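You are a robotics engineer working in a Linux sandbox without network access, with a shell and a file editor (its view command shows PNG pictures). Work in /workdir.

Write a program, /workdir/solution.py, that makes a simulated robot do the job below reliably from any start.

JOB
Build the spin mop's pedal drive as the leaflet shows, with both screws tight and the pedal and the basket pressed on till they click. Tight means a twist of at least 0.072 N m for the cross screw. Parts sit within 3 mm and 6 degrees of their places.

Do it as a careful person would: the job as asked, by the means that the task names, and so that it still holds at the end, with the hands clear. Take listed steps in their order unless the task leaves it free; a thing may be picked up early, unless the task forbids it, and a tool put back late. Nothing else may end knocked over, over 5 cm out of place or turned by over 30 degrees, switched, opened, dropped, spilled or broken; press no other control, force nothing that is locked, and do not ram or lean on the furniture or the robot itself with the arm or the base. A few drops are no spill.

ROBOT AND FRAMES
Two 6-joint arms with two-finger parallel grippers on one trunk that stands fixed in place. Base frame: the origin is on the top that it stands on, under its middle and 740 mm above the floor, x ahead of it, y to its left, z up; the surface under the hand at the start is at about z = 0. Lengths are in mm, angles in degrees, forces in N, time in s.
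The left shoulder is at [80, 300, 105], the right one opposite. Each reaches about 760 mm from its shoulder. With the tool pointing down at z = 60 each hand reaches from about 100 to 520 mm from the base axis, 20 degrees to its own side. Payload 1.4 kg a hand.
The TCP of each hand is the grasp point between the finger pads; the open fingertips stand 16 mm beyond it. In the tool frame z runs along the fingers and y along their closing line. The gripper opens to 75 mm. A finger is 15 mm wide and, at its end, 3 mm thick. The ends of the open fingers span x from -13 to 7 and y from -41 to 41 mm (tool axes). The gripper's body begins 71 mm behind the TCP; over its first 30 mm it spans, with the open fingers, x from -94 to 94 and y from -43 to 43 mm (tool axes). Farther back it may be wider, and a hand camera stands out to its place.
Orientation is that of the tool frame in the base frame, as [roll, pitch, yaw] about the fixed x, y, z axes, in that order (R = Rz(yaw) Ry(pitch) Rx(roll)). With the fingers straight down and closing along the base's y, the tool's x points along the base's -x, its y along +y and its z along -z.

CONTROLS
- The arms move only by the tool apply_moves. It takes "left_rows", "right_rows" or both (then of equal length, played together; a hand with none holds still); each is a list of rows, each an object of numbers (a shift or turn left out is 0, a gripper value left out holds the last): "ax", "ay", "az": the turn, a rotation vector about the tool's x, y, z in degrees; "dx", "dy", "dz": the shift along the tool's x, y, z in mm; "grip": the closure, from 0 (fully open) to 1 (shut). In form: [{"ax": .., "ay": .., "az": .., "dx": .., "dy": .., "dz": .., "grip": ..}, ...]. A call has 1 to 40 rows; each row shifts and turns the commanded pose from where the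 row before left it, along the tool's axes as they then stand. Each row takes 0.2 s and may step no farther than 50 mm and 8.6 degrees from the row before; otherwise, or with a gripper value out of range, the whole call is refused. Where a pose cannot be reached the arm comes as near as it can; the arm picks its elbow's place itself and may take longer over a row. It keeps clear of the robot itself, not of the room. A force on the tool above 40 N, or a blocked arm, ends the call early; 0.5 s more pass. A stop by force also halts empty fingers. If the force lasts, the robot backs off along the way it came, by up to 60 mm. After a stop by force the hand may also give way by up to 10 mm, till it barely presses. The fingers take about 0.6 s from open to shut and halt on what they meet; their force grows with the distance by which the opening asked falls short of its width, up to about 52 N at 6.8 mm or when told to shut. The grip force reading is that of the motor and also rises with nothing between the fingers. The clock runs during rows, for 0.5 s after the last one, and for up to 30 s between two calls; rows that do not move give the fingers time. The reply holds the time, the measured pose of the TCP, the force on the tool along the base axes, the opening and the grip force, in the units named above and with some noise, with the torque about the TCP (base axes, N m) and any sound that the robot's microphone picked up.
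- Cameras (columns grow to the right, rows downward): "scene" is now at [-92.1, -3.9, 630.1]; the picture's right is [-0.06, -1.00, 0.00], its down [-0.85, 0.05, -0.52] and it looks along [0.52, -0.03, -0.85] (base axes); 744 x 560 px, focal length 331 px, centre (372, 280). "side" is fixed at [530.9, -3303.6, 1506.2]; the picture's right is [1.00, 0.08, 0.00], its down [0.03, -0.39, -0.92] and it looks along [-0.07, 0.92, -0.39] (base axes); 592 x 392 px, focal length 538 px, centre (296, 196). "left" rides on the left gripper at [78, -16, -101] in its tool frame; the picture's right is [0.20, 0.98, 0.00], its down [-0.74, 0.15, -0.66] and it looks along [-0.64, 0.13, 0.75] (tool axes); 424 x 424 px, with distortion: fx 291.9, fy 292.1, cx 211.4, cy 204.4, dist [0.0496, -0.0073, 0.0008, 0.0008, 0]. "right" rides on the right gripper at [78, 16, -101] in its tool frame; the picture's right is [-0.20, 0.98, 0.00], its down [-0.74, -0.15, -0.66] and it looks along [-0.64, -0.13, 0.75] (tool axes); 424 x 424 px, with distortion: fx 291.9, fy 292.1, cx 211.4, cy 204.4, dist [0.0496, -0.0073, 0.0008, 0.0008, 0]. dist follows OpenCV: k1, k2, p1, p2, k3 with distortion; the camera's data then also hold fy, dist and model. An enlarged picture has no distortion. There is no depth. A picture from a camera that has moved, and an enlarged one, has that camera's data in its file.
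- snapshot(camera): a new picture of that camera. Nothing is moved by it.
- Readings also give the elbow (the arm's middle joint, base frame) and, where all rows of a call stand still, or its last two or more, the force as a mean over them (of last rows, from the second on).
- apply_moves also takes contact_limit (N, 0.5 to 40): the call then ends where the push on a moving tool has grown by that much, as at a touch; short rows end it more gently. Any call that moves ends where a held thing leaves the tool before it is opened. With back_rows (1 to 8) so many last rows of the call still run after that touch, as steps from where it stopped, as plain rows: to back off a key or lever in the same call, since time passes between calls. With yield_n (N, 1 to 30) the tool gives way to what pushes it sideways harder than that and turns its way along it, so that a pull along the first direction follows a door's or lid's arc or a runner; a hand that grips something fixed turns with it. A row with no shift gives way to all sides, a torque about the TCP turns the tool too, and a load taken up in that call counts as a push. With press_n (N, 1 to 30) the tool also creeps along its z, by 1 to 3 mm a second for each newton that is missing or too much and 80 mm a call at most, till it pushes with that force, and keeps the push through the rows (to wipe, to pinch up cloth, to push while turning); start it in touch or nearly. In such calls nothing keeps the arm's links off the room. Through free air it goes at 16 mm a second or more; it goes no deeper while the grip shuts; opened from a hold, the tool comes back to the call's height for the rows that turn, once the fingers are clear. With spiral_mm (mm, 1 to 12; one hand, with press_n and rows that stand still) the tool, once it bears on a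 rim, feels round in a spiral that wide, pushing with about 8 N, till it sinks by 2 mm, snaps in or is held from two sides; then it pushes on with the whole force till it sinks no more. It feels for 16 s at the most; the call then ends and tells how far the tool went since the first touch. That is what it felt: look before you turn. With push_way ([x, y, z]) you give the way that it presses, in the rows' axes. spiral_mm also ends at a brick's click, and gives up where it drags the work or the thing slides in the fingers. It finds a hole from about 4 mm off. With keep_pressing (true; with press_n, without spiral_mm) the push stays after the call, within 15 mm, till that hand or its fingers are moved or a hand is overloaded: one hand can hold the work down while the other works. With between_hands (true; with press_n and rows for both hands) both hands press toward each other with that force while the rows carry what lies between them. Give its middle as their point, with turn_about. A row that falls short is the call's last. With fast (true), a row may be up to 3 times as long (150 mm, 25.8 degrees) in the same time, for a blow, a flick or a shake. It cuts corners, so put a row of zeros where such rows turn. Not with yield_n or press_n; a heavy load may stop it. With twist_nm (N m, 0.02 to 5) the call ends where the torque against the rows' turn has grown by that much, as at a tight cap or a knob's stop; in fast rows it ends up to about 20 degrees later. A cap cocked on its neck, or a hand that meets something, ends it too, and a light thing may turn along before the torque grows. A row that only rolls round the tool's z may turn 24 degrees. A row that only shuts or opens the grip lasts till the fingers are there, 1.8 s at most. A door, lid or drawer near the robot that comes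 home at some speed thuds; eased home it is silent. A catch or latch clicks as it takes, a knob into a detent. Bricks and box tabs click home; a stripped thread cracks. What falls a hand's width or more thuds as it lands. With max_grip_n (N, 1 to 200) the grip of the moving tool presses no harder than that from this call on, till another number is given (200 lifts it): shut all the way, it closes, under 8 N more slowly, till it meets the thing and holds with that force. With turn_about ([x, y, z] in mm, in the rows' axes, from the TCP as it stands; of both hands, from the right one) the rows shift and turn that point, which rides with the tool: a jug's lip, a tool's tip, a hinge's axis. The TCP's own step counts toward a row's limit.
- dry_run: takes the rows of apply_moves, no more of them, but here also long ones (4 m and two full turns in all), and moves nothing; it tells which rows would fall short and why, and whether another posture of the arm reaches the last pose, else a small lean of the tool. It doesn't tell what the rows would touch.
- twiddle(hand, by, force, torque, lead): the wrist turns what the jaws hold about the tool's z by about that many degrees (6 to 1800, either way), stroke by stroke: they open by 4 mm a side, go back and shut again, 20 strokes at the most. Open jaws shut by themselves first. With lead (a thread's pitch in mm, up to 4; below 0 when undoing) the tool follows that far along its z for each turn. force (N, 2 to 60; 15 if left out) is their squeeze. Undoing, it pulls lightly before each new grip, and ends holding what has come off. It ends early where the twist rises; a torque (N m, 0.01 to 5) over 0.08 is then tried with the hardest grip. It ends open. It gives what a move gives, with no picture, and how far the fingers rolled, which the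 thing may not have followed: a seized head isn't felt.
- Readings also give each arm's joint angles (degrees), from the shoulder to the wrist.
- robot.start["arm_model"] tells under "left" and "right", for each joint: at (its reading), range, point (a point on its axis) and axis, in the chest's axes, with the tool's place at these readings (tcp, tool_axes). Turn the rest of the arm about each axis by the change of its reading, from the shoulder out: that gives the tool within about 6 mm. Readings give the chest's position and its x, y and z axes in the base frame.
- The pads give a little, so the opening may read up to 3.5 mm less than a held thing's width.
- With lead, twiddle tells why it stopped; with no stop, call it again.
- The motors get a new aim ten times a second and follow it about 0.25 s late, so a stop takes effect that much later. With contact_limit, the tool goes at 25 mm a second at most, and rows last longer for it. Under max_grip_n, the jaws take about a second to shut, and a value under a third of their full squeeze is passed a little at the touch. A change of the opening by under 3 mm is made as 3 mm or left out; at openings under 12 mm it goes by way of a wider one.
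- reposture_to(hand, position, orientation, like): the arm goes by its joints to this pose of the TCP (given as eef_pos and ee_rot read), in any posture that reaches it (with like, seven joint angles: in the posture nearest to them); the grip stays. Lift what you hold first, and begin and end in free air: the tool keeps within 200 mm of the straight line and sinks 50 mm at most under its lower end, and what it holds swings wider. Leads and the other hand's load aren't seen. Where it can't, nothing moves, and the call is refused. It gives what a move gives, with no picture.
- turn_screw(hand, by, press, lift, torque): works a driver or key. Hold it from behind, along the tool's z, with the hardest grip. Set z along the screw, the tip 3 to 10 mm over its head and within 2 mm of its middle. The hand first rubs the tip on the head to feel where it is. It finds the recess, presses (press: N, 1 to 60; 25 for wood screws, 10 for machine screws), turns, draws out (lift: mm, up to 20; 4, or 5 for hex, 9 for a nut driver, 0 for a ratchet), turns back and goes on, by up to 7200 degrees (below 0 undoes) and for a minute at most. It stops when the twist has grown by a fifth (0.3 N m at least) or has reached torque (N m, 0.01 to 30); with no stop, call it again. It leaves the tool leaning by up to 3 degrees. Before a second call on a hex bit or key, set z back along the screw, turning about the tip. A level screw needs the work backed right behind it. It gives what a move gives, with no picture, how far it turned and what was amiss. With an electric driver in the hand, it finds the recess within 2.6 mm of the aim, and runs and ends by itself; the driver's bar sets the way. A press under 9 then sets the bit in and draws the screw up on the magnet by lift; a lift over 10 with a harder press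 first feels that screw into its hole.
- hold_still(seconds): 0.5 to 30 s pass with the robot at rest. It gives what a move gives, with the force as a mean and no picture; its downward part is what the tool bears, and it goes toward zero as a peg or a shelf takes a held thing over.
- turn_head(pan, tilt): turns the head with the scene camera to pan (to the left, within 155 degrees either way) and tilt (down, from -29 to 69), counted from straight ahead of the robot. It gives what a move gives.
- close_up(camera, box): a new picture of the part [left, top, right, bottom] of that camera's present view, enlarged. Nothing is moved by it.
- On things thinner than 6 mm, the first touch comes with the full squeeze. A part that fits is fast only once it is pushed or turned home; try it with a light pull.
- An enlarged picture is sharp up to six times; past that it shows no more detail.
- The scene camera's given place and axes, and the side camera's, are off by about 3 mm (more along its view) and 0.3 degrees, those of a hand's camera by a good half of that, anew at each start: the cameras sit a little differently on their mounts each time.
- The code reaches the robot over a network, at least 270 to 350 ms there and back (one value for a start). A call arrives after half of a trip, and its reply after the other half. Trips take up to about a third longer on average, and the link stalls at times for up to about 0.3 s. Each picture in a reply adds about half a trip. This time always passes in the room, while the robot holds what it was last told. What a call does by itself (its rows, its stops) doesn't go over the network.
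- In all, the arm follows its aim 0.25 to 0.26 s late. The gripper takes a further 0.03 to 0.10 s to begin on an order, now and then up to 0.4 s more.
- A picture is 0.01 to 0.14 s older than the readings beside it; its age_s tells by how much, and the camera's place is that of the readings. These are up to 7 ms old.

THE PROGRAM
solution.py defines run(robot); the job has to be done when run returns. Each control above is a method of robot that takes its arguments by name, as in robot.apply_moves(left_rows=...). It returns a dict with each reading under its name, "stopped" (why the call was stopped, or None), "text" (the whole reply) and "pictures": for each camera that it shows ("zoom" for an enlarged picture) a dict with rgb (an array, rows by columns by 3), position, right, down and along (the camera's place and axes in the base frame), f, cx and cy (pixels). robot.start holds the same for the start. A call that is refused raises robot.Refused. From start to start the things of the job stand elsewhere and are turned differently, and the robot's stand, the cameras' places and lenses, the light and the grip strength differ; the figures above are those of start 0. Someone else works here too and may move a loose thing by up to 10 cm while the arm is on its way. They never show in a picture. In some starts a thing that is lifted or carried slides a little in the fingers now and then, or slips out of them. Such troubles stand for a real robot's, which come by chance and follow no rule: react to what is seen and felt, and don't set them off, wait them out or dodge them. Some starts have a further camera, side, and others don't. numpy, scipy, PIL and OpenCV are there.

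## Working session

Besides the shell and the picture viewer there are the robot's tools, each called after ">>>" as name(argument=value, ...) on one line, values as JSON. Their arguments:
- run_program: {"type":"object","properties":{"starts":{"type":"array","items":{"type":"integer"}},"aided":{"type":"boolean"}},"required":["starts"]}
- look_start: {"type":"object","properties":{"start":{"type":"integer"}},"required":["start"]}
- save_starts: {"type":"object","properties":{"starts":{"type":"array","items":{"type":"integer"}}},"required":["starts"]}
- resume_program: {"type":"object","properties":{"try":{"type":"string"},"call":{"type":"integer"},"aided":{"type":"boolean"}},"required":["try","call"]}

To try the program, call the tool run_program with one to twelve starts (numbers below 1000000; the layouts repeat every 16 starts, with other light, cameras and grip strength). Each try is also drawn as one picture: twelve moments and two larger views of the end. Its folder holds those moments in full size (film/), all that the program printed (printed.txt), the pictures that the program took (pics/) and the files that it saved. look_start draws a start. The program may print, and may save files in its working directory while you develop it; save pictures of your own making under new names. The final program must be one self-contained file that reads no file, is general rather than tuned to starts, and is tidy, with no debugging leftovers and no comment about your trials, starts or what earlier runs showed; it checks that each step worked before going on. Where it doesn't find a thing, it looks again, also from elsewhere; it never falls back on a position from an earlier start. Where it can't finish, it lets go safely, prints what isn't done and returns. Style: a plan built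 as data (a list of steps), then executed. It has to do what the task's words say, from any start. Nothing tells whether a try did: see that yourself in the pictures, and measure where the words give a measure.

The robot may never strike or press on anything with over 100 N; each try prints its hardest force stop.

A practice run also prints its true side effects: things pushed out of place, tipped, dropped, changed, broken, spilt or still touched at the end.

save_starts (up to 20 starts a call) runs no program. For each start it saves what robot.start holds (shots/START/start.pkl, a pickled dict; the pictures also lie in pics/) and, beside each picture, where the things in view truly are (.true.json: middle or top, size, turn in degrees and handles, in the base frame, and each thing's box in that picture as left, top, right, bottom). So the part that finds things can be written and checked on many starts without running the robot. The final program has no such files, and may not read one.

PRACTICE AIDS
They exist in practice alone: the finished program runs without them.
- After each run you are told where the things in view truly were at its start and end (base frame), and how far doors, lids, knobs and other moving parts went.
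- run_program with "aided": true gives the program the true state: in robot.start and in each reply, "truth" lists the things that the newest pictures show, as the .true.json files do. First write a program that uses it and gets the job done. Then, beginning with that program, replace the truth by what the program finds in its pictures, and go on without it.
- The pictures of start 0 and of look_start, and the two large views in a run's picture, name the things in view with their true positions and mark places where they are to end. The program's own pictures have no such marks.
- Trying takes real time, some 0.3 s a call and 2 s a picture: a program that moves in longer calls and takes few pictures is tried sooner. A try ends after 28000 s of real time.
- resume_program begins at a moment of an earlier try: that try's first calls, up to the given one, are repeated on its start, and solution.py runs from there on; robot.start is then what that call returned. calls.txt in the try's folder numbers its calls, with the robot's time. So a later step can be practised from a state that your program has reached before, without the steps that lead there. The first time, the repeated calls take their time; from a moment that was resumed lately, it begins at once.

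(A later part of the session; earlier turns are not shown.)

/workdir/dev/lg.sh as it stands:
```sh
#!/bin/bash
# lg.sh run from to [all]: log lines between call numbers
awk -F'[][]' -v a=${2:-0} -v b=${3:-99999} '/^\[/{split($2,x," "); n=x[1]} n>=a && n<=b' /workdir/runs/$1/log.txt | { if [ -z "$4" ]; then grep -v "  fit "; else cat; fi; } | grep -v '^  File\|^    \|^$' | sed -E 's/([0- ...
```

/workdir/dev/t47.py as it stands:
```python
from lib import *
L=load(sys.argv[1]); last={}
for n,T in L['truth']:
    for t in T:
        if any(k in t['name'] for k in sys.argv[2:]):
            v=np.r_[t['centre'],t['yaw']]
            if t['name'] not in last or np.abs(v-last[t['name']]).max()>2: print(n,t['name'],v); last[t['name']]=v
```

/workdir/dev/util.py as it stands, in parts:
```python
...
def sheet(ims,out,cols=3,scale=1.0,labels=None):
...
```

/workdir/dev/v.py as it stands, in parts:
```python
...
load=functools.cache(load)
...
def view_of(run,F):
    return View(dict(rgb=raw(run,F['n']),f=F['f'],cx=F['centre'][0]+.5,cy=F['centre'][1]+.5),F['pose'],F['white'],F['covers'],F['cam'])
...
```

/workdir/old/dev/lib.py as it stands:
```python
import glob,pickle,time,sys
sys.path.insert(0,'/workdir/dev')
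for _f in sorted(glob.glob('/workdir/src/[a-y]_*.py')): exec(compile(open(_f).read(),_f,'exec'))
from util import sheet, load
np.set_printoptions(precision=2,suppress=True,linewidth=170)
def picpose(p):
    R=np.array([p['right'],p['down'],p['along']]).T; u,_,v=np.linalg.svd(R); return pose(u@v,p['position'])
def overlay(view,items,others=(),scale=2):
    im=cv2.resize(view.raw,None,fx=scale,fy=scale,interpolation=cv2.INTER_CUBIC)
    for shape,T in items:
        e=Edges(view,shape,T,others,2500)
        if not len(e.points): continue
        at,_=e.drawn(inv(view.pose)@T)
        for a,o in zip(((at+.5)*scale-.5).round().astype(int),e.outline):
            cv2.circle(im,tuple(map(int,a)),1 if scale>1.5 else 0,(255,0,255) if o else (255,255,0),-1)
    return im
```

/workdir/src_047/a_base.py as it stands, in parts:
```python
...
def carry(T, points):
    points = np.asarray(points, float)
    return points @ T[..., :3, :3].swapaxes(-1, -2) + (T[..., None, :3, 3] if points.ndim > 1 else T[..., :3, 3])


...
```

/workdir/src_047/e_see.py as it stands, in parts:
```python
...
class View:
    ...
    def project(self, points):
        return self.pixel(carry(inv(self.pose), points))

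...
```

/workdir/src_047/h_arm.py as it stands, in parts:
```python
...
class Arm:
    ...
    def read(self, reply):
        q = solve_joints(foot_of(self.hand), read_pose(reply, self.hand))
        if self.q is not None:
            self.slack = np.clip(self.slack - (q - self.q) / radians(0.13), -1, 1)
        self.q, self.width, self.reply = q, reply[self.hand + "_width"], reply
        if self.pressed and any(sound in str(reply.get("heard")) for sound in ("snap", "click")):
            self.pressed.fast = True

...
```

```bash
cd /workdir && grep -n "STATE\|TROUBLE\|BARRED\|direct" runs/048_start46/log.txt | tail -22 | cut -c1-170; grep -n "STATE\|TROUBLE\|BARRED\|direct" runs/048_start42/log.txt | tail -16 | cut -c1-170
```

```text
133:[221 307s] yellow gear direct 1.5400524480816573 relay inf
152:[260 363s] === STATE 4 spindle wall 12.6
155:[262 363s] spindle direct 1.8784128380442844 relay inf
174:[303 423s] === STATE 5 white gear wall 15.0
177:[305 423s] white gear direct 1.395579220468566 relay inf
196:[347 486s] === STATE 6 cover wall 19.4
197:[347 486s] cover direct 4.2292447918755185 relay inf
241:[469 683s] TROUBLE the cover is not seen in its place 
248:[482 705s] cover direct 3.6723211959568647 relay inf
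264:[530 786s] === STATE 7 screw 1 wall 36.4
265:[530 786s] screw 1 direct 8.66056731991222 relay inf
287:[588 875s] TROUBLE the screw 1 is not seen in its place 
294:[601 888s] screw 1 direct 4.638652726340931 relay inf
297:[608 899s] TROUBLE the screw 1 is not where it was seen 
332:[680 981s] screw 1 direct 6.1800035373013005 relay inf
335:[687 991s] TROUBLE the screw 1 is not where it was seen 
373:[761 1078s] screw 1 direct 7.383808367185646 relay inf
376:[768 1090s] TROUBLE the screw 1 is not where it was seen 
412:[839 1169s] screw 1 direct 8.270527711545725 relay inf
415:[846 1182s] TROUBLE the screw 1 is not where it was seen 
452:[914 1260s] screw 1 direct 9.251340069650707 relay 21.600373395034545
455:[919 1269s] TROUBLE the screw 1 is not where it was seen 
331:[661 919s] screw 1 direct inf relay 16.65261097069932
342:[694 966s] screw 1 direct 8.990339564525847 relay inf
361:[740 1034s] === STATE 8 screw 2 wall 36.0
362:[740 1034s] screw 2 direct inf relay 18.88340275498531
371:[771 1082s] screw 2 direct 9.69419571065314 relay 16.667432669160984
394:[813 1140s] TROUBLE the screw 2 is not seen in its place 
401:[826 1155s] screw 2 direct 7.454988413106363 relay inf
404:[831 1163s] TROUBLE the screw 2 is not where it was seen 
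440:[896 1240s] screw 2 direct 7.803448751484307 relay inf
443:[901 1246s] TROUBLE the screw 2 is not where it was seen 
474:[964 1313s] screw 2 direct 10.58039216928811 relay 21.422262097336176
477:[969 1325s] TROUBLE the screw 2 is not where it was seen 
507:[1030 1393s] screw 2 direct 10.695225244181042 relay 23.45764946628095
510:[1035 1400s] TROUBLE the screw 2 is not where it was seen 
537:[1096 1466s] screw 2 direct 13.460917873950677 relay 24.341929248707164
540:[1101 1473s] TROUBLE the screw 2 is not where it was seen 
```

```bash
cd /workdir && dev/lg.sh 048_start46 530 610 all | head -60; cd dev; python t47.py 048_start46 "cross screw" | grep -v driver | awk '$1>525 && $1<700' | head -30
```

```text
[530 786s] fit left cover 0.83/0.92 sh0.87 d [ 0.7 -0.9 0.3] r [-0.2 0.1 -0.4]
[530 786s] under 0.87 14.07 13.29 0.13
[530 786s] === STATE 7 screw 1 wall 36.4
[530 786s] screw 1 direct 8.66 relay inf
[534 791s] fit left screw 1 0.89/0.87 sh1.00 d [-0.1 -1.5 0.4] r [ 1.6 -2.9 4.3]
[538 796s] fit left screw 1 0.81/0.86 sh1.00 d [ 3.3 -0.1 -1.7] r [ 0.6 -2. 3.7]
[540 799s] fit left screw 1 0.83/0.89 sh1.00 d [-0.4 -3.6 -1.2] r [ 1.6 -0.3 6.2]
[541 802s] settled after 1
[547 811s] pick miss [ 0.37 -0.03 0.61]
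[548 812s] closed 8.3
[550 814s] fit left screw 1 (held) 0.71/0.50 sh0.82 d [ 0.3 0.8 -0.8] r [-2. 7. -6.9]
[553 820s] fit left screw 1 (held) 0.91/0.53 sh0.78 d [ 0.8 1. -2.6] r [-6.1 -2.5 -6.3]
[554 820s] fit left cover 1.00/0.89 sh0.55 d [-0.9 -0.7 0.6] r [ 0.6 -0.3 0.1]
[554 820s] screw 1 left tilt 33.43 q [-49. 22. 9. -24. 32. -96.]
[556 824s] fit left cover 0.96/0.87 sh0.38 d [-0.3 0. 0.6] r [ 1. -0.8 -0. ]
[559 831s] settled after 3
[559 831s] lined up 9.2 [ 0.3 -0.7 14.1 -1. 0.7 0.1]
[568 844s] sunk 5.19 [ 2. 0.6 6.4 0.9 -0.5 -0.2] [-0.7 -0.6 4.1]
[569 844s] fit left cover 0.93/0.85 sh0.36 d [ 0.6 0.3 -0.1] r [ 0.5 -0.6 -0.1]
[577 858s] fit left cover 0.90/0.95 sh0.80 d [0.6 0.1 0.4] r [-0.4 0.2 -0.2]
[578 858s] fit left screw 1 0.30/0.24 sh0.79 d [ 1.5 3.4 -0.7] r [ 0.6 -2. 3.1]
[582 865s] fit left cover 0.83/0.86 sh0.78 d [ 0.2 0.8 -0.5] r [0.2 0.1 0. ]
[583 865s] fit left screw 1 0.22/0.26 sh0.80 d [-0.4 -0.8 -1. ] r [-0.5 0.2 -0.3]
[587 875s] fit left cover 0.98/0.97 sh0.25 d [ 0.7 0.4 -0.1] r [0.2 0. 0. ]
[588 875s] fit left screw 1 0.42/0.45 sh0.79 d [-0.8 -2.3 -4.3] r [-3.5 4. 0.7]
[588 875s] TROUBLE the screw 1 is not seen in its place 
[590 878s] fit left cover 0.99/0.98 sh0.26 d [ 0.1 0.1 -0.3] r [ 0.2 -0. 0. ]
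[591 878s] fit left screw 1 0.45/0.51 sh0.79 d [-1.2 -3.1 -3.2] r [-3. 4.2 0.8]
[595 883s] fit left cover 1.00/0.97 sh0.21 d [-0.6 -0.3 0.5] r [-0.2 0.6 0.1]
[596 883s] fit left screw 1 0.38/0.46 sh0.79 d [-2.8 -1.7 -1.7] r [-0.3 -1.3 0.8]
[600 888s] fit left cover 0.99/0.97 sh0.35 d [0.7 0.4 0.4] r [-0.4 0.5 -0.1]
[601 888s] fit left screw 1 0.42/0.40 sh0.95 d [-2. -1. 2.7] r [-2.6 -0.2 -0.2]
[601 888s] screw 1 direct 4.63 relay inf
[607 899s] fit right cover 0.97/0.85 sh0.31 d [-0.7 -0.9 0.2] r [ 0.4 -0.6 -0.5]
[608 899s] fit right screw 1 0.19/0.16 sh0.88 d [ 1.2 0.6 -1.3] r [ 2.9 -3. -3. ]
[608 899s] TROUBLE the screw 1 is not where it was seen 
530 cross screw [543.  30.   3.   0.]
530 cross screw [ 245. -260.    3.  -25.]
534 cross screw [543.  30.   3.   0.]
534 cross screw [ 245. -260.    3.  -25.]
538 cross screw [543.  30.   3.   0.]
538 cross screw [ 245. -260.    3.  -25.]
540 cross screw [543.  30.   3.   0.]
540 cross screw [ 245. -260.    3.  -25.]
550 cross screw [544.  35.  23.   9.]
550 cross screw [ 245. -260.    3.  -25.]
553 cross screw [ 377.  115.   76. -130.]
553 cross screw [ 245. -260.    3.  -25.]
554 cross screw [ 377.  115.   76. -130.]
554 cross screw [ 245. -260.    3.  -25.]
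556 cross screw [ 378.  116.   55. -132.]
556 cross screw [ 245. -260.    3.  -25.]
569 cross screw [ 377.  118.   48. -132.]
569 cross screw [ 245. -260.    3.  -25.]
577 cross screw [ 372.  121.   42. -130.]
577 cross screw [ 245. -260.    3.  -25.]
578 cross screw [ 372.  121.   42. -130.]
578 cross screw [ 245. -260.    3.  -25.]
582 cross screw [ 372.  121.   42. -130.]
582 cross screw [ 245. -260.    3.  -25.]
583 cross screw [ 372.  121.   42. -130.]
583 cross screw [ 245. -260.    3.  -25.]
587 cross screw [ 372.  121.   42. -130.]
587 cross screw [ 245. -260.    3.  -25.]
588 cross screw [ 372.  121.   42. -130.]
588 cross screw [ 245. -260.    3.  -25.]
```

```bash
cd /workdir && dev/lg.sh 048_start42 771 832 all | head -50; cd dev; python t47.py 048_start42 "cross screw" | grep -v driver | awk '$1>790 && $1<840' | head -20
```

```text
[771 1082s] fit left screw 2 0.90/0.84 sh1.00 d [0.3 1.9 0.3] r [-0.5 1.5 -0.1]
[771 1082s] screw 2 direct 9.69 relay 16.66
[775 1088s] fit left screw 2 0.88/0.77 sh1.00 d [-1.2 -0.9 -0.8] r [-0.7 -0.3 -0.1]
[777 1091s] fit left screw 2 0.72/0.72 sh0.86 d [-0.3 0.4 1.1] r [-1.3 0.3 0.1]
[777 1091s] fit left screw 2 0.68/0.69 sh0.86 d [-0. 0. 0.1] r [-0.1 -0.2 0.1]
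[777 1091s] fit left screw 2 0.72/0.72 sh0.86 d [-0.3 0.4 1.1] r [-1.3 0.3 0.1]
[777 1091s] settled after 0
[783 1100s] pick miss [ 0.98 0.6 -0.72]
[784 1101s] closed 7.6
[786 1103s] fit left screw 2 (held) 0.68/0.71 sh0.71 d [ 0.4 -0.2 -0.4] r [-0.9 -0.4 -2.2]
[789 1110s] fit left screw 2 (held) 0.67/0.72 sh0.71 d [-0.5 0.2 0.6] r [-1.6 0.1 -1.5]
[790 1110s] fit left cover 0.91/0.91 sh0.81 d [-0.5 -0.5 1.1] r [-0.3 -0.2 -0.2]
[790 1110s] screw 2 left tilt 40.94 q [ 63. -11. 35. -28. -39. -88.]
[792 1113s] fit left cover 0.90/0.93 sh0.79 d [ 0.3 0.4 -0.1] r [-0. -0.3 -0.1]
[793 1115s] settled after 1
[793 1115s] lined up 9.2 [ 0.3 1.3 13.9 1.4 0.1 -0.5]
[796 1120s] sunk 5.19 [ 0.1 -0.5 6. -0.7 0.2 -0.4] [-0.1 -0.5 0.6]
[797 1120s] fit left cover 0.87/0.92 sh0.77 d [-0.1 0.3 -0.2] r [-0.1 -0. -0. ]
[802 1126s] fit left cover 0.91/0.92 sh0.83 d [-0.3 0.1 0.2] r [-0.1 -0. 0. ]
[803 1126s] fit left screw 2 0.50/0.43 sh0.84 d [4.6 0.4 4.1] r [-7.4 2.9 -1. ]
[807 1132s] fit left cover 0.94/0.94 sh0.71 d [ 0.2 -0.4 0.7] r [ 0.1 0.6 -0.1]
[808 1132s] fit left screw 2 0.28/0.41 sh1.00 d [ 1.6 -1.2 -1.5] r [-7.1 -8. -2.2]
[812 1140s] fit left cover 0.98/0.93 sh0.27 d [ 0.2 0.1 -1.6] r [ 0.8 -0.1 -0.5]
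[813 1140s] fit left screw 2 0.35/0.20 sh0.80 d [ 1.4 -2.2 1.5] r [-3.9 1.3 -0.8]
[813 1140s] TROUBLE the screw 2 is not seen in its place 
[815 1142s] fit left cover 0.98/0.95 sh0.27 d [-0.3 0.2 -0.5] r [ 0.3 0.1 -0.3]
[816 1142s] fit left screw 2 0.31/0.23 sh0.77 d [ 0.1 -0.5 0.1] r [-1.4 -0.5 -0.1]
[820 1148s] fit left cover 1.00/1.00 sh0.25 d [ 0.1 0.9 -1.3] r [ 0.6 -0.3 0.1]
[821 1148s] fit left screw 2 0.17/0.29 sh0.89 d [-0. 0.5 -2.3] r [ 0.1 0.6 -2.2]
[825 1155s] fit left cover 0.95/0.93 sh0.43 d [ 1.1 -1.2 0.5] r [0.3 0.2 0.1]
[826 1155s] fit left screw 2 0.38/0.37 sh0.77 d [-0.4 -1.5 0.1] r [-6.7 1.3 -0.3]
[826 1155s] screw 2 direct 7.45 relay inf
[830 1163s] fit left cover 0.97/0.95 sh0.66 d [-1.5 0.1 0.6] r [-0.1 -0. 0.1]
[831 1163s] fit left screw 2 0.35/0.29 sh1.00 d [0.3 1.7 3.7] r [ 6.8 -4.7 6. ]
[831 1163s] TROUBLE the screw 2 is not where it was seen 
792 cross screw [ 312.  463.   39. -165.]
792 cross screw [243. 468.  53. 169.]
797 cross screw [ 312.  463.   39. -165.]
797 cross screw [242. 467.  45. 169.]
802 cross screw [ 312.  463.   39. -165.]
802 cross screw [247. 468.  43. 152.]
803 cross screw [ 312.  463.   39. -165.]
803 cross screw [247. 468.  43. 152.]
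807 cross screw [ 312.  463.   39. -165.]
807 cross screw [247. 468.  43. 152.]
812 cross screw [ 312.  463.   39. -165.]
812 cross screw [247. 468.  43. 152.]
815 cross screw [ 312.  463.   39. -165.]
815 cross screw [247. 468.  43. 152.]
820 cross screw [ 312.  463.   39. -165.]
820 cross screw [247. 468.  43. 152.]
825 cross screw [ 312.  463.   39. -165.]
825 cross screw [247. 468.  43. 152.]
830 cross screw [ 312.  463.   39. -165.]
830 cross screw [247. 468.  43. 152.]
```

```bash
cd /workdir/dev && python v.py 048_start46 550 553 r553 r569 r578 r583 && cp ../pics/a.png ../pics/b.png; python v.py 048_start42 786 789 r797 r803 r808 r813; ls ../pics | head
```

```text
a.png
b.png
c.png
m0.png
m1.png
m2.png
m3.png
```

View /workdir/pics/b.png

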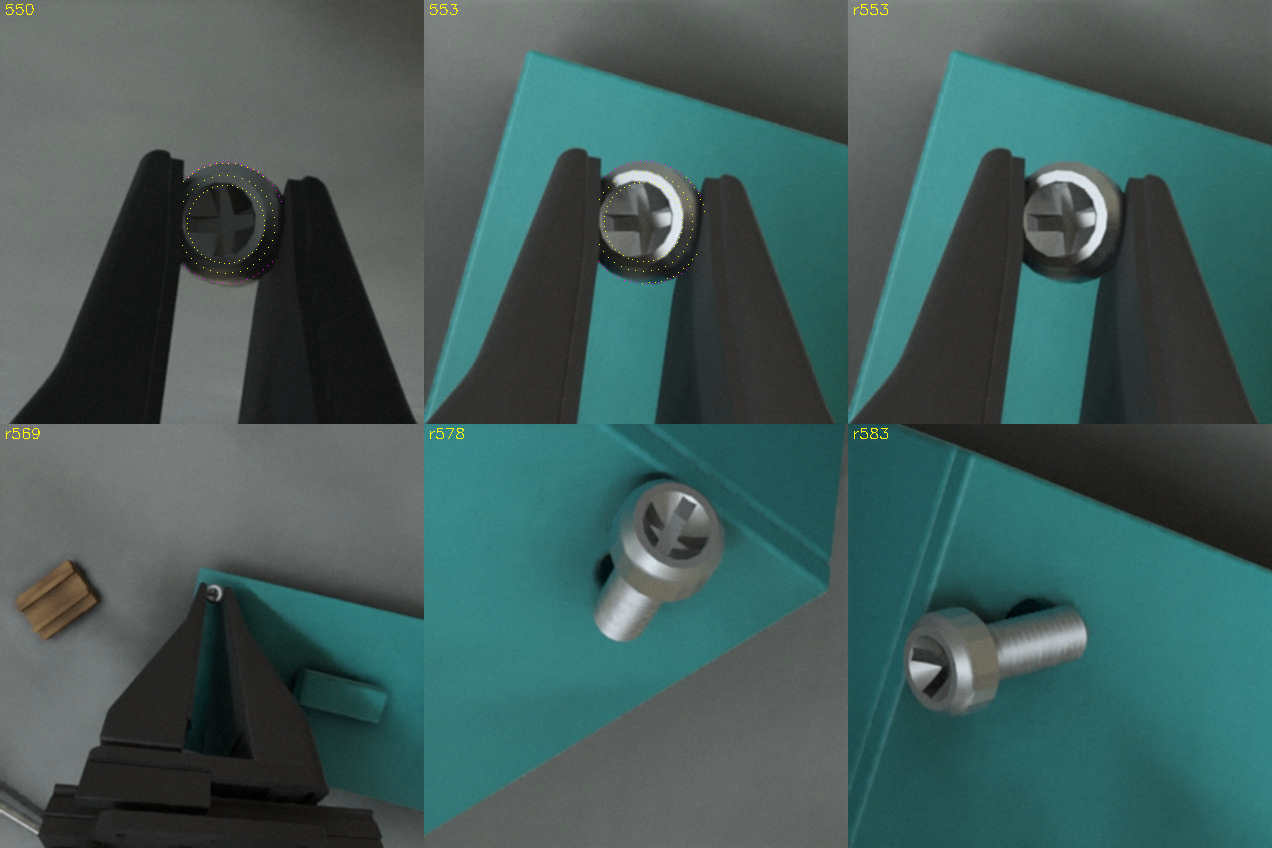

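View /workdir/pics/a.png

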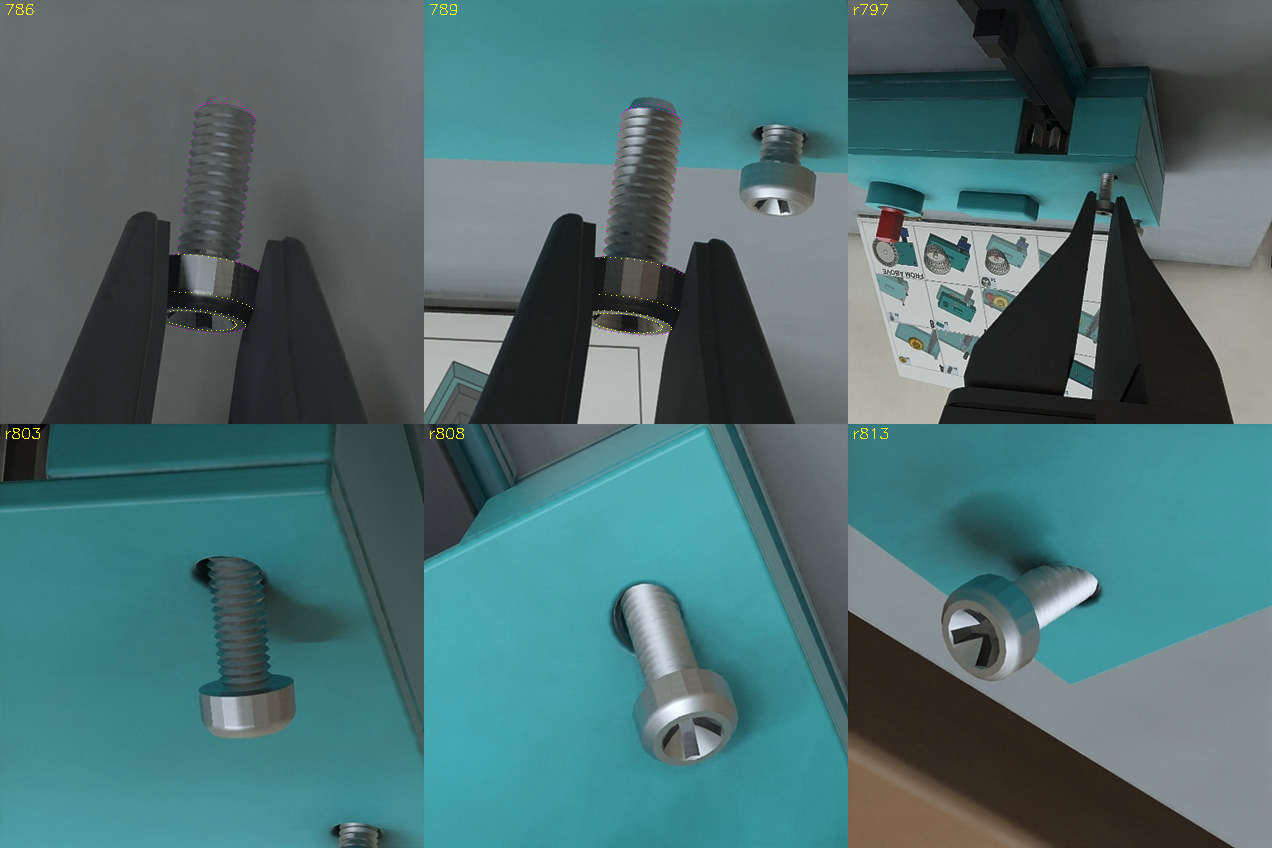

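```bash
cd /workdir/dev && cat > t66.py <<'E'
from v import *
import re
ims=[];lab=[]
for s in (32,33,34,36,38,39,40,42,43,46,47):
    run=f'048_start{s}'; L=load(run); txt=open(f'/workdir/runs/{run}/log.txt').read()
    tr=dict(L['truth'])
    for m in re.finditer(r'\[(\d+) \d+s\] screw \d (\w+) tilt ([\d.]+)(.*?)(?=STATE|TROUBLE)',txt,re.S):
        sunk=re.findall(r'\[(\d+) \d+s\] sunk [\d.]+ (\[.*?\]) (\[.*?\])',m[4]); n=int(sunk[-1][0])
        F=next(F for F in L['fits'] if F['n']>n and F['name']=='cover'); v=view_of(run,F); T=F['hand'][1]
        p=v.project(carry(T,[0,0,16])); im=cv2.getRectSubPix(v.raw,(64,64),tuple(map(float,p))); ims.append(cv2.resize(im,(256,256),interpolation=cv2.INTER_CUBIC)); lab.append(f'{s} {F["n"]}')
        near=lambda k:min((t for t in tr[k] if t['name']=='cross screw'),key=lambda t:norm(t['centre']-carry(T,[0,0,16])),default={'centre':None})['centre']
        k2=min(k for k in tr if k>F['n']+1)
        print(s,F['n'],m[2],'tx',T[2,0].round(2),len(sunk),sunk[-1][1:],near(F['n']),near(k2))
    load.cache_clear()
sheet(ims,'a.png',6,1,lab)
E
python t66.py | sed -E 's/  +/ /g'
```

```text
32 594 right tx -0.87 1 ('[-0. 0.9 5.4 0.5 1. -0.4]', '[-1. -2.1 1.3]') [323.0, 10.0, 44.0] [325.0, 12.0, 39.0]
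32 662 right tx -0.67 1 ('[-0.5 -0.3 5.9 0.5 0.4 0.1]', '[-2.3 -2.2 -1. ]') [291.0, -50.0, 45.0] [292.0, -48.0, 39.0]
33 451 right tx -0.85 1 ('[ 3.2 -0.3 4.9 0.3 -0.5 0. ]', '[ 0.2 -0.9 2. ]') [439.0, 220.0, 44.0] [439.0, 220.0, 39.0]
33 495 left tx 0.81 1 ('[ 0.3 -0.6 5.1 -0.4 0.6 -0.8]', '[-2.6 -1.8 0.8]') [404.0, 279.0, 44.0] [405.0, 279.0, 39.0]
34 979 left tx -0.83 1 ('[ 0.2 0.1 5.6 -0.3 0.4 0.2]', '[ 2.5 -3.2 1.2]') [432.0, -167.0, 44.0] [432.0, -164.0, 39.0]
34 1070 left tx 0.6 1 ('[-0. -0.1 4.5 0.1 1.3 -0. ]', '[-4.5 2.9 -0.2]') [418.0, -97.0, 44.0] [418.0, -97.0, 39.0]
36 491 right tx 0.63 1 ('[-0.1 0.5 4.8 -0.1 -0.1 -0. ]', '[-1.8 -3.3 0.3]') [191.0, 167.0, 43.0] [191.0, 167.0, 39.0]
36 532 left tx 0.82 1 ('[ 0.8 0.9 5.9 -0.5 0.8 1. ]', '[-1.1 2.3 0.6]') [251.0, 134.0, 45.0] [250.0, 134.0, 39.0]
38 484 right tx -0.71 1 ('[0.6 0. 5. 0.6 0.3 0.1]', '[-0.5 -0.4 1.6]') [462.0, -267.0, 45.0] [462.0, -267.0, 39.0]
38 531 right tx -0.88 2 ('[ 1.7 -0.5 4.4 -1.1 0.4 -0.3]', '[-0.5 -0.6 2.3]') [394.0, -268.0, 42.0] [394.0, -268.0, 39.0]
39 568 right tx 0.61 1 ('[ 0. -1.2 5.6 -0.2 0.8 -0.1]', '[-1.3 -2.1 -0.5]') [383.0, -184.0, 47.0] [384.0, -183.0, 39.0]
39 641 right tx -0.83 1 ('[ 0.5 0.4 5.8 0.3 0.7 -0.4]', '[-1.2 -0.4 -0.4]') [445.0, -155.0, 44.0] [445.0, -154.0, 39.0]
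40 658 right tx -0.82 1 ('[-0. -0.2 5.9 1.1 0.5 0.2]', '[-4. -3. 2.]') [411.0, 76.0, 45.0] [411.0, 78.0, 39.0]
40 695 right tx -0.88 1 ('[-0.7 0.3 5.9 -2.1 -1.1 -0.3]', '[-0.7 -0.5 1.7]') [345.0, 58.0, 44.0] [346.0, 59.0, 39.0]
42 731 left tx 0.64 1 ('[ 0.4 -1.3 5.8 -1.1 -0.7 -0.1]', '[-0.5 -3.1 1.6]') [310.0, 462.0, 45.0] [312.0, 463.0, 39.0]
42 797 left tx -0.66 1 ('[ 0.1 -0.5 6. -0.7 0.2 -0.4]', '[-0.1 -0.5 0.6]') [242.0, 467.0, 45.0] [247.0, 468.0, 43.0]
43 803 left tx -0.88 1 ('[-1. -0. 4.1 -0.4 0.7 -0.2]', '[ 2. -1.5 1.4]') [430.0, -192.0, 44.0] [430.0, -192.0, 39.0]
43 876 left tx -0.8 1 ('[1. 0.2 3. 0.6 0.6 0.4]', '[-2.6 1.6 0.9]') [436.0, -124.0, 42.0] [437.0, -124.0, 39.0]
46 569 left tx 0.58 1 ('[ 2. 0.6 6.4 0.9 -0.5 -0.2]', '[-0.7 -0.6 4.1]') [377.0, 118.0, 48.0] [372.0, 121.0, 42.0]
47 463 right tx 0.59 1 ('[ 0.4 -1.1 5.2 -0.5 -0.2 -0.3]', '[ 0.3 -1.1 1.1]') [202.0, 55.0, 45.0] [201.0, 57.0, 39.0]
47 507 right tx 0.61 1 ('[ 0.5 2. 5.8 0.6 -0. 0.3]', '[0.4 0.2 0.5]') [203.0, -13.0, 46.0] [203.0, -11.0, 39.0]
```

View /workdir/pics/a.png

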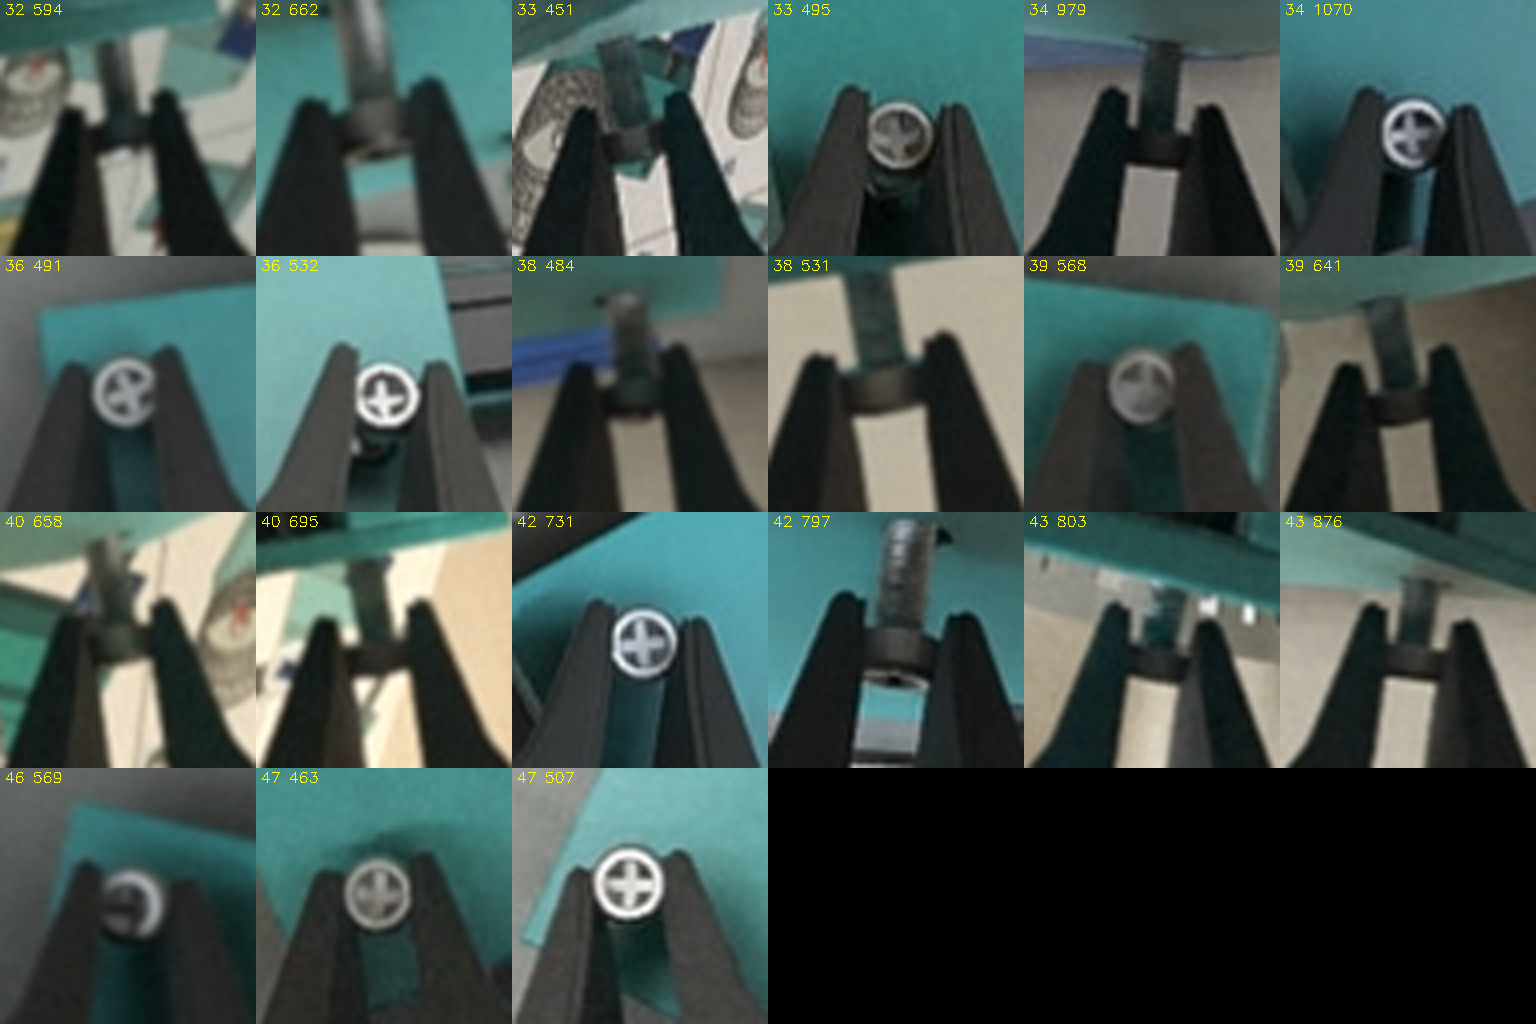

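```bash
cd /workdir && ls; ls runs | sed 's/_start.*//' | uniq -c | tr -s ' \n' ' '; echo; for d in src_04*; do echo "== $d"; grep -h -A9 "def stand_screw" $d/*.py | grep -v '^$' | head -10; done 2>/dev/null | head -70; ls *.md *.txt 2>/dev/null
```

```text
dev
k0.py
mont.py
old
pics
runs
shots
solution.py
src
src_041
src_042
src_043
src_043b
src_044
src_045
src_047
start0
 1 002 1 003 1 004 4 005 4 006 3 007 1 008 8 009 1 010 1 011 3 012 2 013 3 014 1 015 4 016 1 017 1 018 1 019 1 020 4 021 1 022 1 023 4 024 1 025 1 026 4 027 1 028 1 029 1 030 1 031 1 032 1 033 1 034 1 035 1 036 1 037 1 038 1 039 1 040 1 041 12 042 12 043 12 044 12 045 4 046 1 047 12 048 
== src_041
== src_042
    def stand_screw(self, step):
        """Lets a screw slide into its hole."""
        arm = self.bring(step)
        self.thread_on(arm, step, 2, 2)
        self.let_go(arm, self.things[step.host])
    def press_on(self, step):
        """Sets a part on its square peg and presses ever harder till it clicks."""
        thing = self.things[step.part]
        if not thing.clicked:
== src_043
    def stand_screw(self, step):
        """Lets a screw slide into its hole."""
        arm = self.bring(step)
        self.thread_on(arm, step, 2, 2)
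        self.let_go(arm, self.things[step.host])
    def press_in_grip(self, arm, step):
        """Sets the load on its peg and presses ever harder till it clicks or would slide in the fingers."""
        thing = arm.load
        self.thread_on(arm, step, 2)
== src_043b
    def stand_screw(self, step):
        """Lets a screw slide into its hole."""
        arm = self.bring(step)
        self.thread_on(arm, step, 2, 2)
        self.let_go(arm, self.things[step.host])
    def press_in_grip(self, arm, step):
        """Sets the load on its peg and presses ever harder till it clicks or would slide in the fingers."""
        thing = arm.load
        self.thread_on(arm, step, 2)
== src_044
    def stand_screw(self, step):
        """Lets a screw slide into its hole."""
        arm = self.bring(step)
        self.thread_on(arm, step, 2, 2)
        if self.offset(step)[2] < 1.5:
            arm.rise(4.5 - self.offset(step)[2])
        self.leave_on(arm, step)
    def press_in_grip(self, arm, step):
        """Sets the load on its peg and presses ever harder till it clicks or would slide in the fingers."""
== src_045
    def stand_screw(self, step):
        """Lets a screw slide into its hole."""
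        arm = self.bring(step)
        self.thread_on(arm, step, 2, 2)
        if self.offset(step)[2] < 1.5:
            arm.rise(4.5 - self.offset(step)[2])
        self.leave_on(arm, step)
    def press_in_grip(self, arm, step):
        """Sets the load on its peg and presses ever harder till it clicks or would slide in the fingers."""
== src_047
    def stand_screw(self, step):
        """Lets a screw slide into its hole."""
        arm = self.bring(step)
        self.thread_on(arm, step, 2, 2)
        if self.offset(step)[2] < 1.5:
            arm.rise(4.5 - self.offset(step)[2])
        self.leave_on(arm, step)
    def press_in_grip(self, arm, step):
        """Sets the load on its peg and presses ever harder till it clicks or would slide in the fingers."""
```

```bash
cd /workdir && ls runs/040_start*/ | head -20; for r in $(ls runs | awk -F_ '$1>=20 && $1<=46'); do if grep -q "lined up 9.2" runs/$r/log.txt 2>/dev/null; then echo "== $r $(grep -A3 'lined up 9.2' <(grep -v '  fit ' runs/$r/log.txt) | grep 'sunk\|TROUBLE\|seated\|reply' | sed -E 's/\[[0-9]+ [0-9]+s\] //; s/([0-9]\.[0-9])[0-9]+/\1/g; s/  +/ /g; s/\[ /[/g' | awk '/^sunk/{printf "sunk%s:%s ",$2,$5; next} /^seated/{printf "ok(%s) ",$4; next} {printf "%s ", substr($0,1,50)}')"; fi; done | cut -c1-260 | head -60
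```

```text
calls.txt
film
film.png
log.pkl
log.txt
pics
printed.txt
solution.py
== 042_start19 sunk5.1:3.9 ok(0.6) 
== 042_start24 sunk5.1:5.9 ok(-0.1) sunk5.1:5.9 ok(-0.1) 
== 043_start0 sunk5.1:4.7 TROUBLE the screw 1 is not seen in its place 
== 043_start14 sunk5.1:5.6 ok(0.1) 
== 043_start2 sunk5.1:-0.5 ok(-4.7) ok(-4.6) 
== 045_start0 sunk5.1:5.4 ok(-0.1) 
== 045_start1 sunk5.1:3.8 ok(-0.1) 
== 045_start14 sunk5.1:3.3 ok(0.2) 
== 045_start15 sunk5.1:5.3 ok(-0.5) 
== 045_start2 sunk5.1:5.9 TROUBLE the right hand cannot reach that far  ok(0.2) 
```

```bash
cd /workdir && for r in 043_start2 043_start0; do n=$(grep -m1 "lined up 9.2" runs/$r/log.txt | sed -E 's/\[([0-9]+) .*/\1/'); echo == $r $n; dev/lg.sh $r $((n-8)) $((n+22)) all | head -16; (cd dev; python t47.py $r "cross screw" | grep -v driver | awk -v n=$n '$1>n-5 && $1<n+25' | head -10); done; for r in $(ls runs | awk -F_ '$1>=28 && $1<=41'); do echo "$r: $(grep -i 'sunk\|cock' runs/$r/log.txt | tail -3 | cut -c1-90 | tr '\n' '|')"; done | cut -c1-250
```

```text
== 043_start2 265
[257 419s] fit left cover 1.00/0.99 sh0.27 d [ 4. -0.7 -1.5] r [-0.5 0.5 -0.2]
[257 419s] screw 1 left tilt 59.64 q [-48. 38. -12. -85. -12. -11.]
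[263 428s] fit left cover 0.99/0.99 sh0.33 d [-1. 3.3 1. ] r [-0.1 0.1 -1.6]
[265 433s] settled after 2
[265 433s] lined up 9.2 [ 0. -0.1 9. -0.4 0.6 0.5]
[271 442s] sunk 5.19 [ 1.5 -0. -0.5 -0.6 1. 0.4] [-1.8 0.9 1.9]
[277 450s] fit left cover 0.90/0.90 sh0.43 d [ 1. -0.5 0.2] r [-0.1 0.5 -0.5]
[278 450s] fit left screw 1 0.43/0.51 sh0.65 d [ 2.5 1. -0.6] r [ 1.2 2. -0.4]
[281 458s] fit left cover 1.00/0.94 sh0.37 d [ 1.1 1.4 -0.8] r [ 0.8 -0.6 1. ]
[282 458s] fit left screw 1 0.93/0.90 sh0.63 d [-0.1 -1.5 -7. ] r [-0.2 -0.2 -4. ]
[282 458s] seated? [-0.7 -0.3 -4.7 -0.3 0.7 -2.7]
[285 469s] fit left cover 0.99/0.95 sh0.50 d [-1.8 -1.5 0.1] r [-0.6 0. 0.4]
[286 469s] fit left screw 1 0.93/0.93 sh0.62 d [ 1.9 1.9 -6.9] r [ 0.2 -0.2 -5. ]
[286 469s] seated? [-1. 0.1 -4.6 -0. 0.5 -4.2]
[286 469s] TROUBLE the screw 1 is not seen in its place
[287 472s] GAVE UP 3 attempts have failed
263 cross screw [ 455. -184.   51.  128.]
263 cross screw [ 492. -178.    3.   -1.]
277 cross screw [ 454. -184.   34.  128.]
277 cross screw [ 492. -178.    3.   -1.]
278 cross screw [ 454. -184.   34.  128.]
278 cross screw [ 492. -178.    3.   -1.]
281 cross screw [ 454. -184.   34.  128.]
281 cross screw [ 492. -178.    3.   -1.]
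282 cross screw [ 454. -184.   34.  128.]
282 cross screw [ 492. -178.    3.   -1.]
== 043_start0 299
[291 442s] fit left screw 1 (held) 0.58/0.56 sh0.73 d [ 0.7 0.2 -0.7] r [-0.6 -1.1 1.6]
[292 442s] fit left screw 1 (held) 0.67/0.65 sh0.78 d [ 1.1 0.2 -1.7] r [-8.1 -5.8 -1.7]
[294 448s] fit left screw 1 (held) 0.66/0.64 sh0.80 d [ 0.1 0. -0.3] r [-0.5 0.5 -2.8]
[295 448s] fit left cover 0.94/0.92 sh0.83 d [ 0.2 -0.3 -1.1] r [-0. -0.1 0.1]
[295 448s] screw 1 left tilt 56.13 q [-34. -4. 45. -99. -5. 3.]
[297 451s] fit left cover 0.92/0.95 sh0.94 d [-0.2 0.1 0.4] r [-0. -0. -0.1]
[299 456s] settled after 2
[299 456s] lined up 9.2 [ 1. -0.7 15.2 0.3 -0.8 0.3]
[302 460s] sunk 5.19 [-0.8 0.4 4.7 0.5 0.8 0.6] [-0.4 1.1 0.6]
[307 466s] fit left cover 0.55/0.46 sh0.87 d [-4. -1.4 -2.4] r [ 2.5 1.7 -2.1]
[307 466s] fit left cover 0.52/0.45 sh0.78 d [-1. -1.2 0.2] r [ 0.2 -0.3 -1. ]
[307 466s] fit left cover 0.67/0.69 sh0.75 d [-18.3 -32.8 3. ] r [ 0.5 0.1 -14.1]
[308 466s] fit left screw 1 0.23/0.21 sh0.77 d [ 5.4 -2.8 4.8] r [0.3 3.5 0.3]
[311 473s] fit left cover 0.50/0.47 sh0.84 d [10.7 1.9 -1.7] r [-0.5 1.8 -3.4]
[311 473s] fit left cover 0.51/0.47 sh0.83 d [ 0.1 -0.1 -0.2] r [-0.2 0.6 -0. ]
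[311 473s] fit left cover 0.93/0.96 sh0.83 d [ 15.6 -21.8 -1.2] r [-0. -0. -3.4]
297 cross screw [397.  53.  53. 127.]
307 cross screw [ 491.   52.    9. -155.]
028_start16: 
029_start16: 
030_start16: 
031_start16: 
032_start16: 
033_start16: 
034_start16: 
035_start16: 
036_start16: 
037_start16: 
038_start16: 
039_start16: 
040_start16: 
041_start16: 
```

```bash
cd /workdir && dev/lg.sh 048_start47 742 800 | grep -v "settled" | head -24; grep "sites" runs/048_start47/log.txt | head -1 | cut -c1-250; echo; dev/lg.sh 048_start43 1113 1200 | grep -v "settled" | head -24; cd dev; python t47.py 048_start43 "driver" | awk '$1>1110' | head
```

```text
[742 1241s] === STATE 11 screwdriver wall 64.9
[742 1241s] screwdriver direct inf relay inf
[742 1241s] TROUBLE no hand can bring the screwdriver to its place 
[745 1247s] screwdriver direct inf relay inf
[745 1247s] TROUBLE no hand can bring the screwdriver to its place 
[746 1248s] sites 700 stay 30.13 best [28.2 28.29 28.32] [293.45 -0.16] -2.10 [11.8, 11.8, 1.6, 1.6]
[757 1267s] pick miss [-0.05 0.77 0.5 ]
[758 1268s] closed 26.2
[764 1277s] screwdriver direct inf relay inf
[764 1277s] TROUBLE no hand can bring the screwdriver to its place 
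[765 1279s] screwdriver direct inf relay inf
[765 1279s] TROUBLE no hand can bring the screwdriver to its place 
[766 1281s] screwdriver direct inf relay inf
[766 1281s] TROUBLE no hand can bring the screwdriver to its place 
[767 1282s] sites 700 stay 29.56 best [27.72 27.81 27.87] [296.5 -2.56] 3.05 [11.9, 11.8, 1.6, 1.6]
[779 1301s] pick miss [ 0.58 -0.14 1.71]
[780 1302s] closed 15.6
[786 1310s] screwdriver direct inf relay inf
[786 1310s] TROUBLE no hand can bring the screwdriver to its place 
[787 1313s] GAVE UP 6 attempts have failed
[790 1317s] cpu 86.95 rss 246
[88 125s] sites 371 stay inf best [85.98 87.   89.2 ] [280.   29.1] 0.0 [1.9, 3.1, 1.2, 1.9, 3.1, 5.1, 8.8, 9.2, 9.0, 9.1, 10.8, 12.2, 1.7, 2.1]

[1113 1953s] === STATE 11 screwdriver wall 120.3
[1113 1953s] screwdriver direct 8.39 relay inf
[1125 1973s] pick miss [-0.16 -0.33 -0.72]
[1126 1975s] closed 32.5
[1127 1977s] reply apply_moves {'stopped': 'stopped in row 6 (right hand): the held thing left the tool; the commanded pose is now the measured one', 'stopped in row 6 (right hand)': 'the held thing l
[1127 1977s] TROUBLE the right arm was stopped: stopped in row 6 (right hand): the held thing left the tool; the commanded pose is now the measured one 
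[1141 1987s] screwdriver direct inf relay inf
[1141 1987s] TROUBLE no hand can bring the screwdriver to its place 
[1142 2003s] sites 700 stay 35.41 best [29.14 29.16 29.24] [ 357.04 -161.47] 169.70 [11.8, 11.6, 3.3, 1.3]
[1159 2035s] pick miss [-0.42 -0.06 0.98]
[1160 2036s] closed 26.9
[1166 2046s] screwdriver direct inf relay inf
[1166 2046s] TROUBLE no hand can bring the screwdriver to its place 
[1167 2049s] screwdriver direct inf relay inf
[1167 2049s] TROUBLE no hand can bring the screwdriver to its place 
[1168 2050s] screwdriver direct inf relay inf
[1168 2050s] TROUBLE no hand can bring the screwdriver to its place 
[1169 2052s] sites 700 stay 40.03 best [28.68 28.78 28.94] [ 352.35 -155.4 ] 171.86 [11.8, 11.6, 3.2, 1.3]
[1181 2073s] pick miss [ 0.24 -0.14 -0.19]
[1182 2074s] closed 26.2
[1188 2082s] screwdriver direct inf relay inf
[1188 2082s] TROUBLE no hand can bring the screwdriver to its place 
[1189 2085s] GAVE UP 6 attempts have failed
[1189 2085s] screwdriver direct inf relay inf
1133 cross screwdriver [ 197. -125.   15.  -82.]
```

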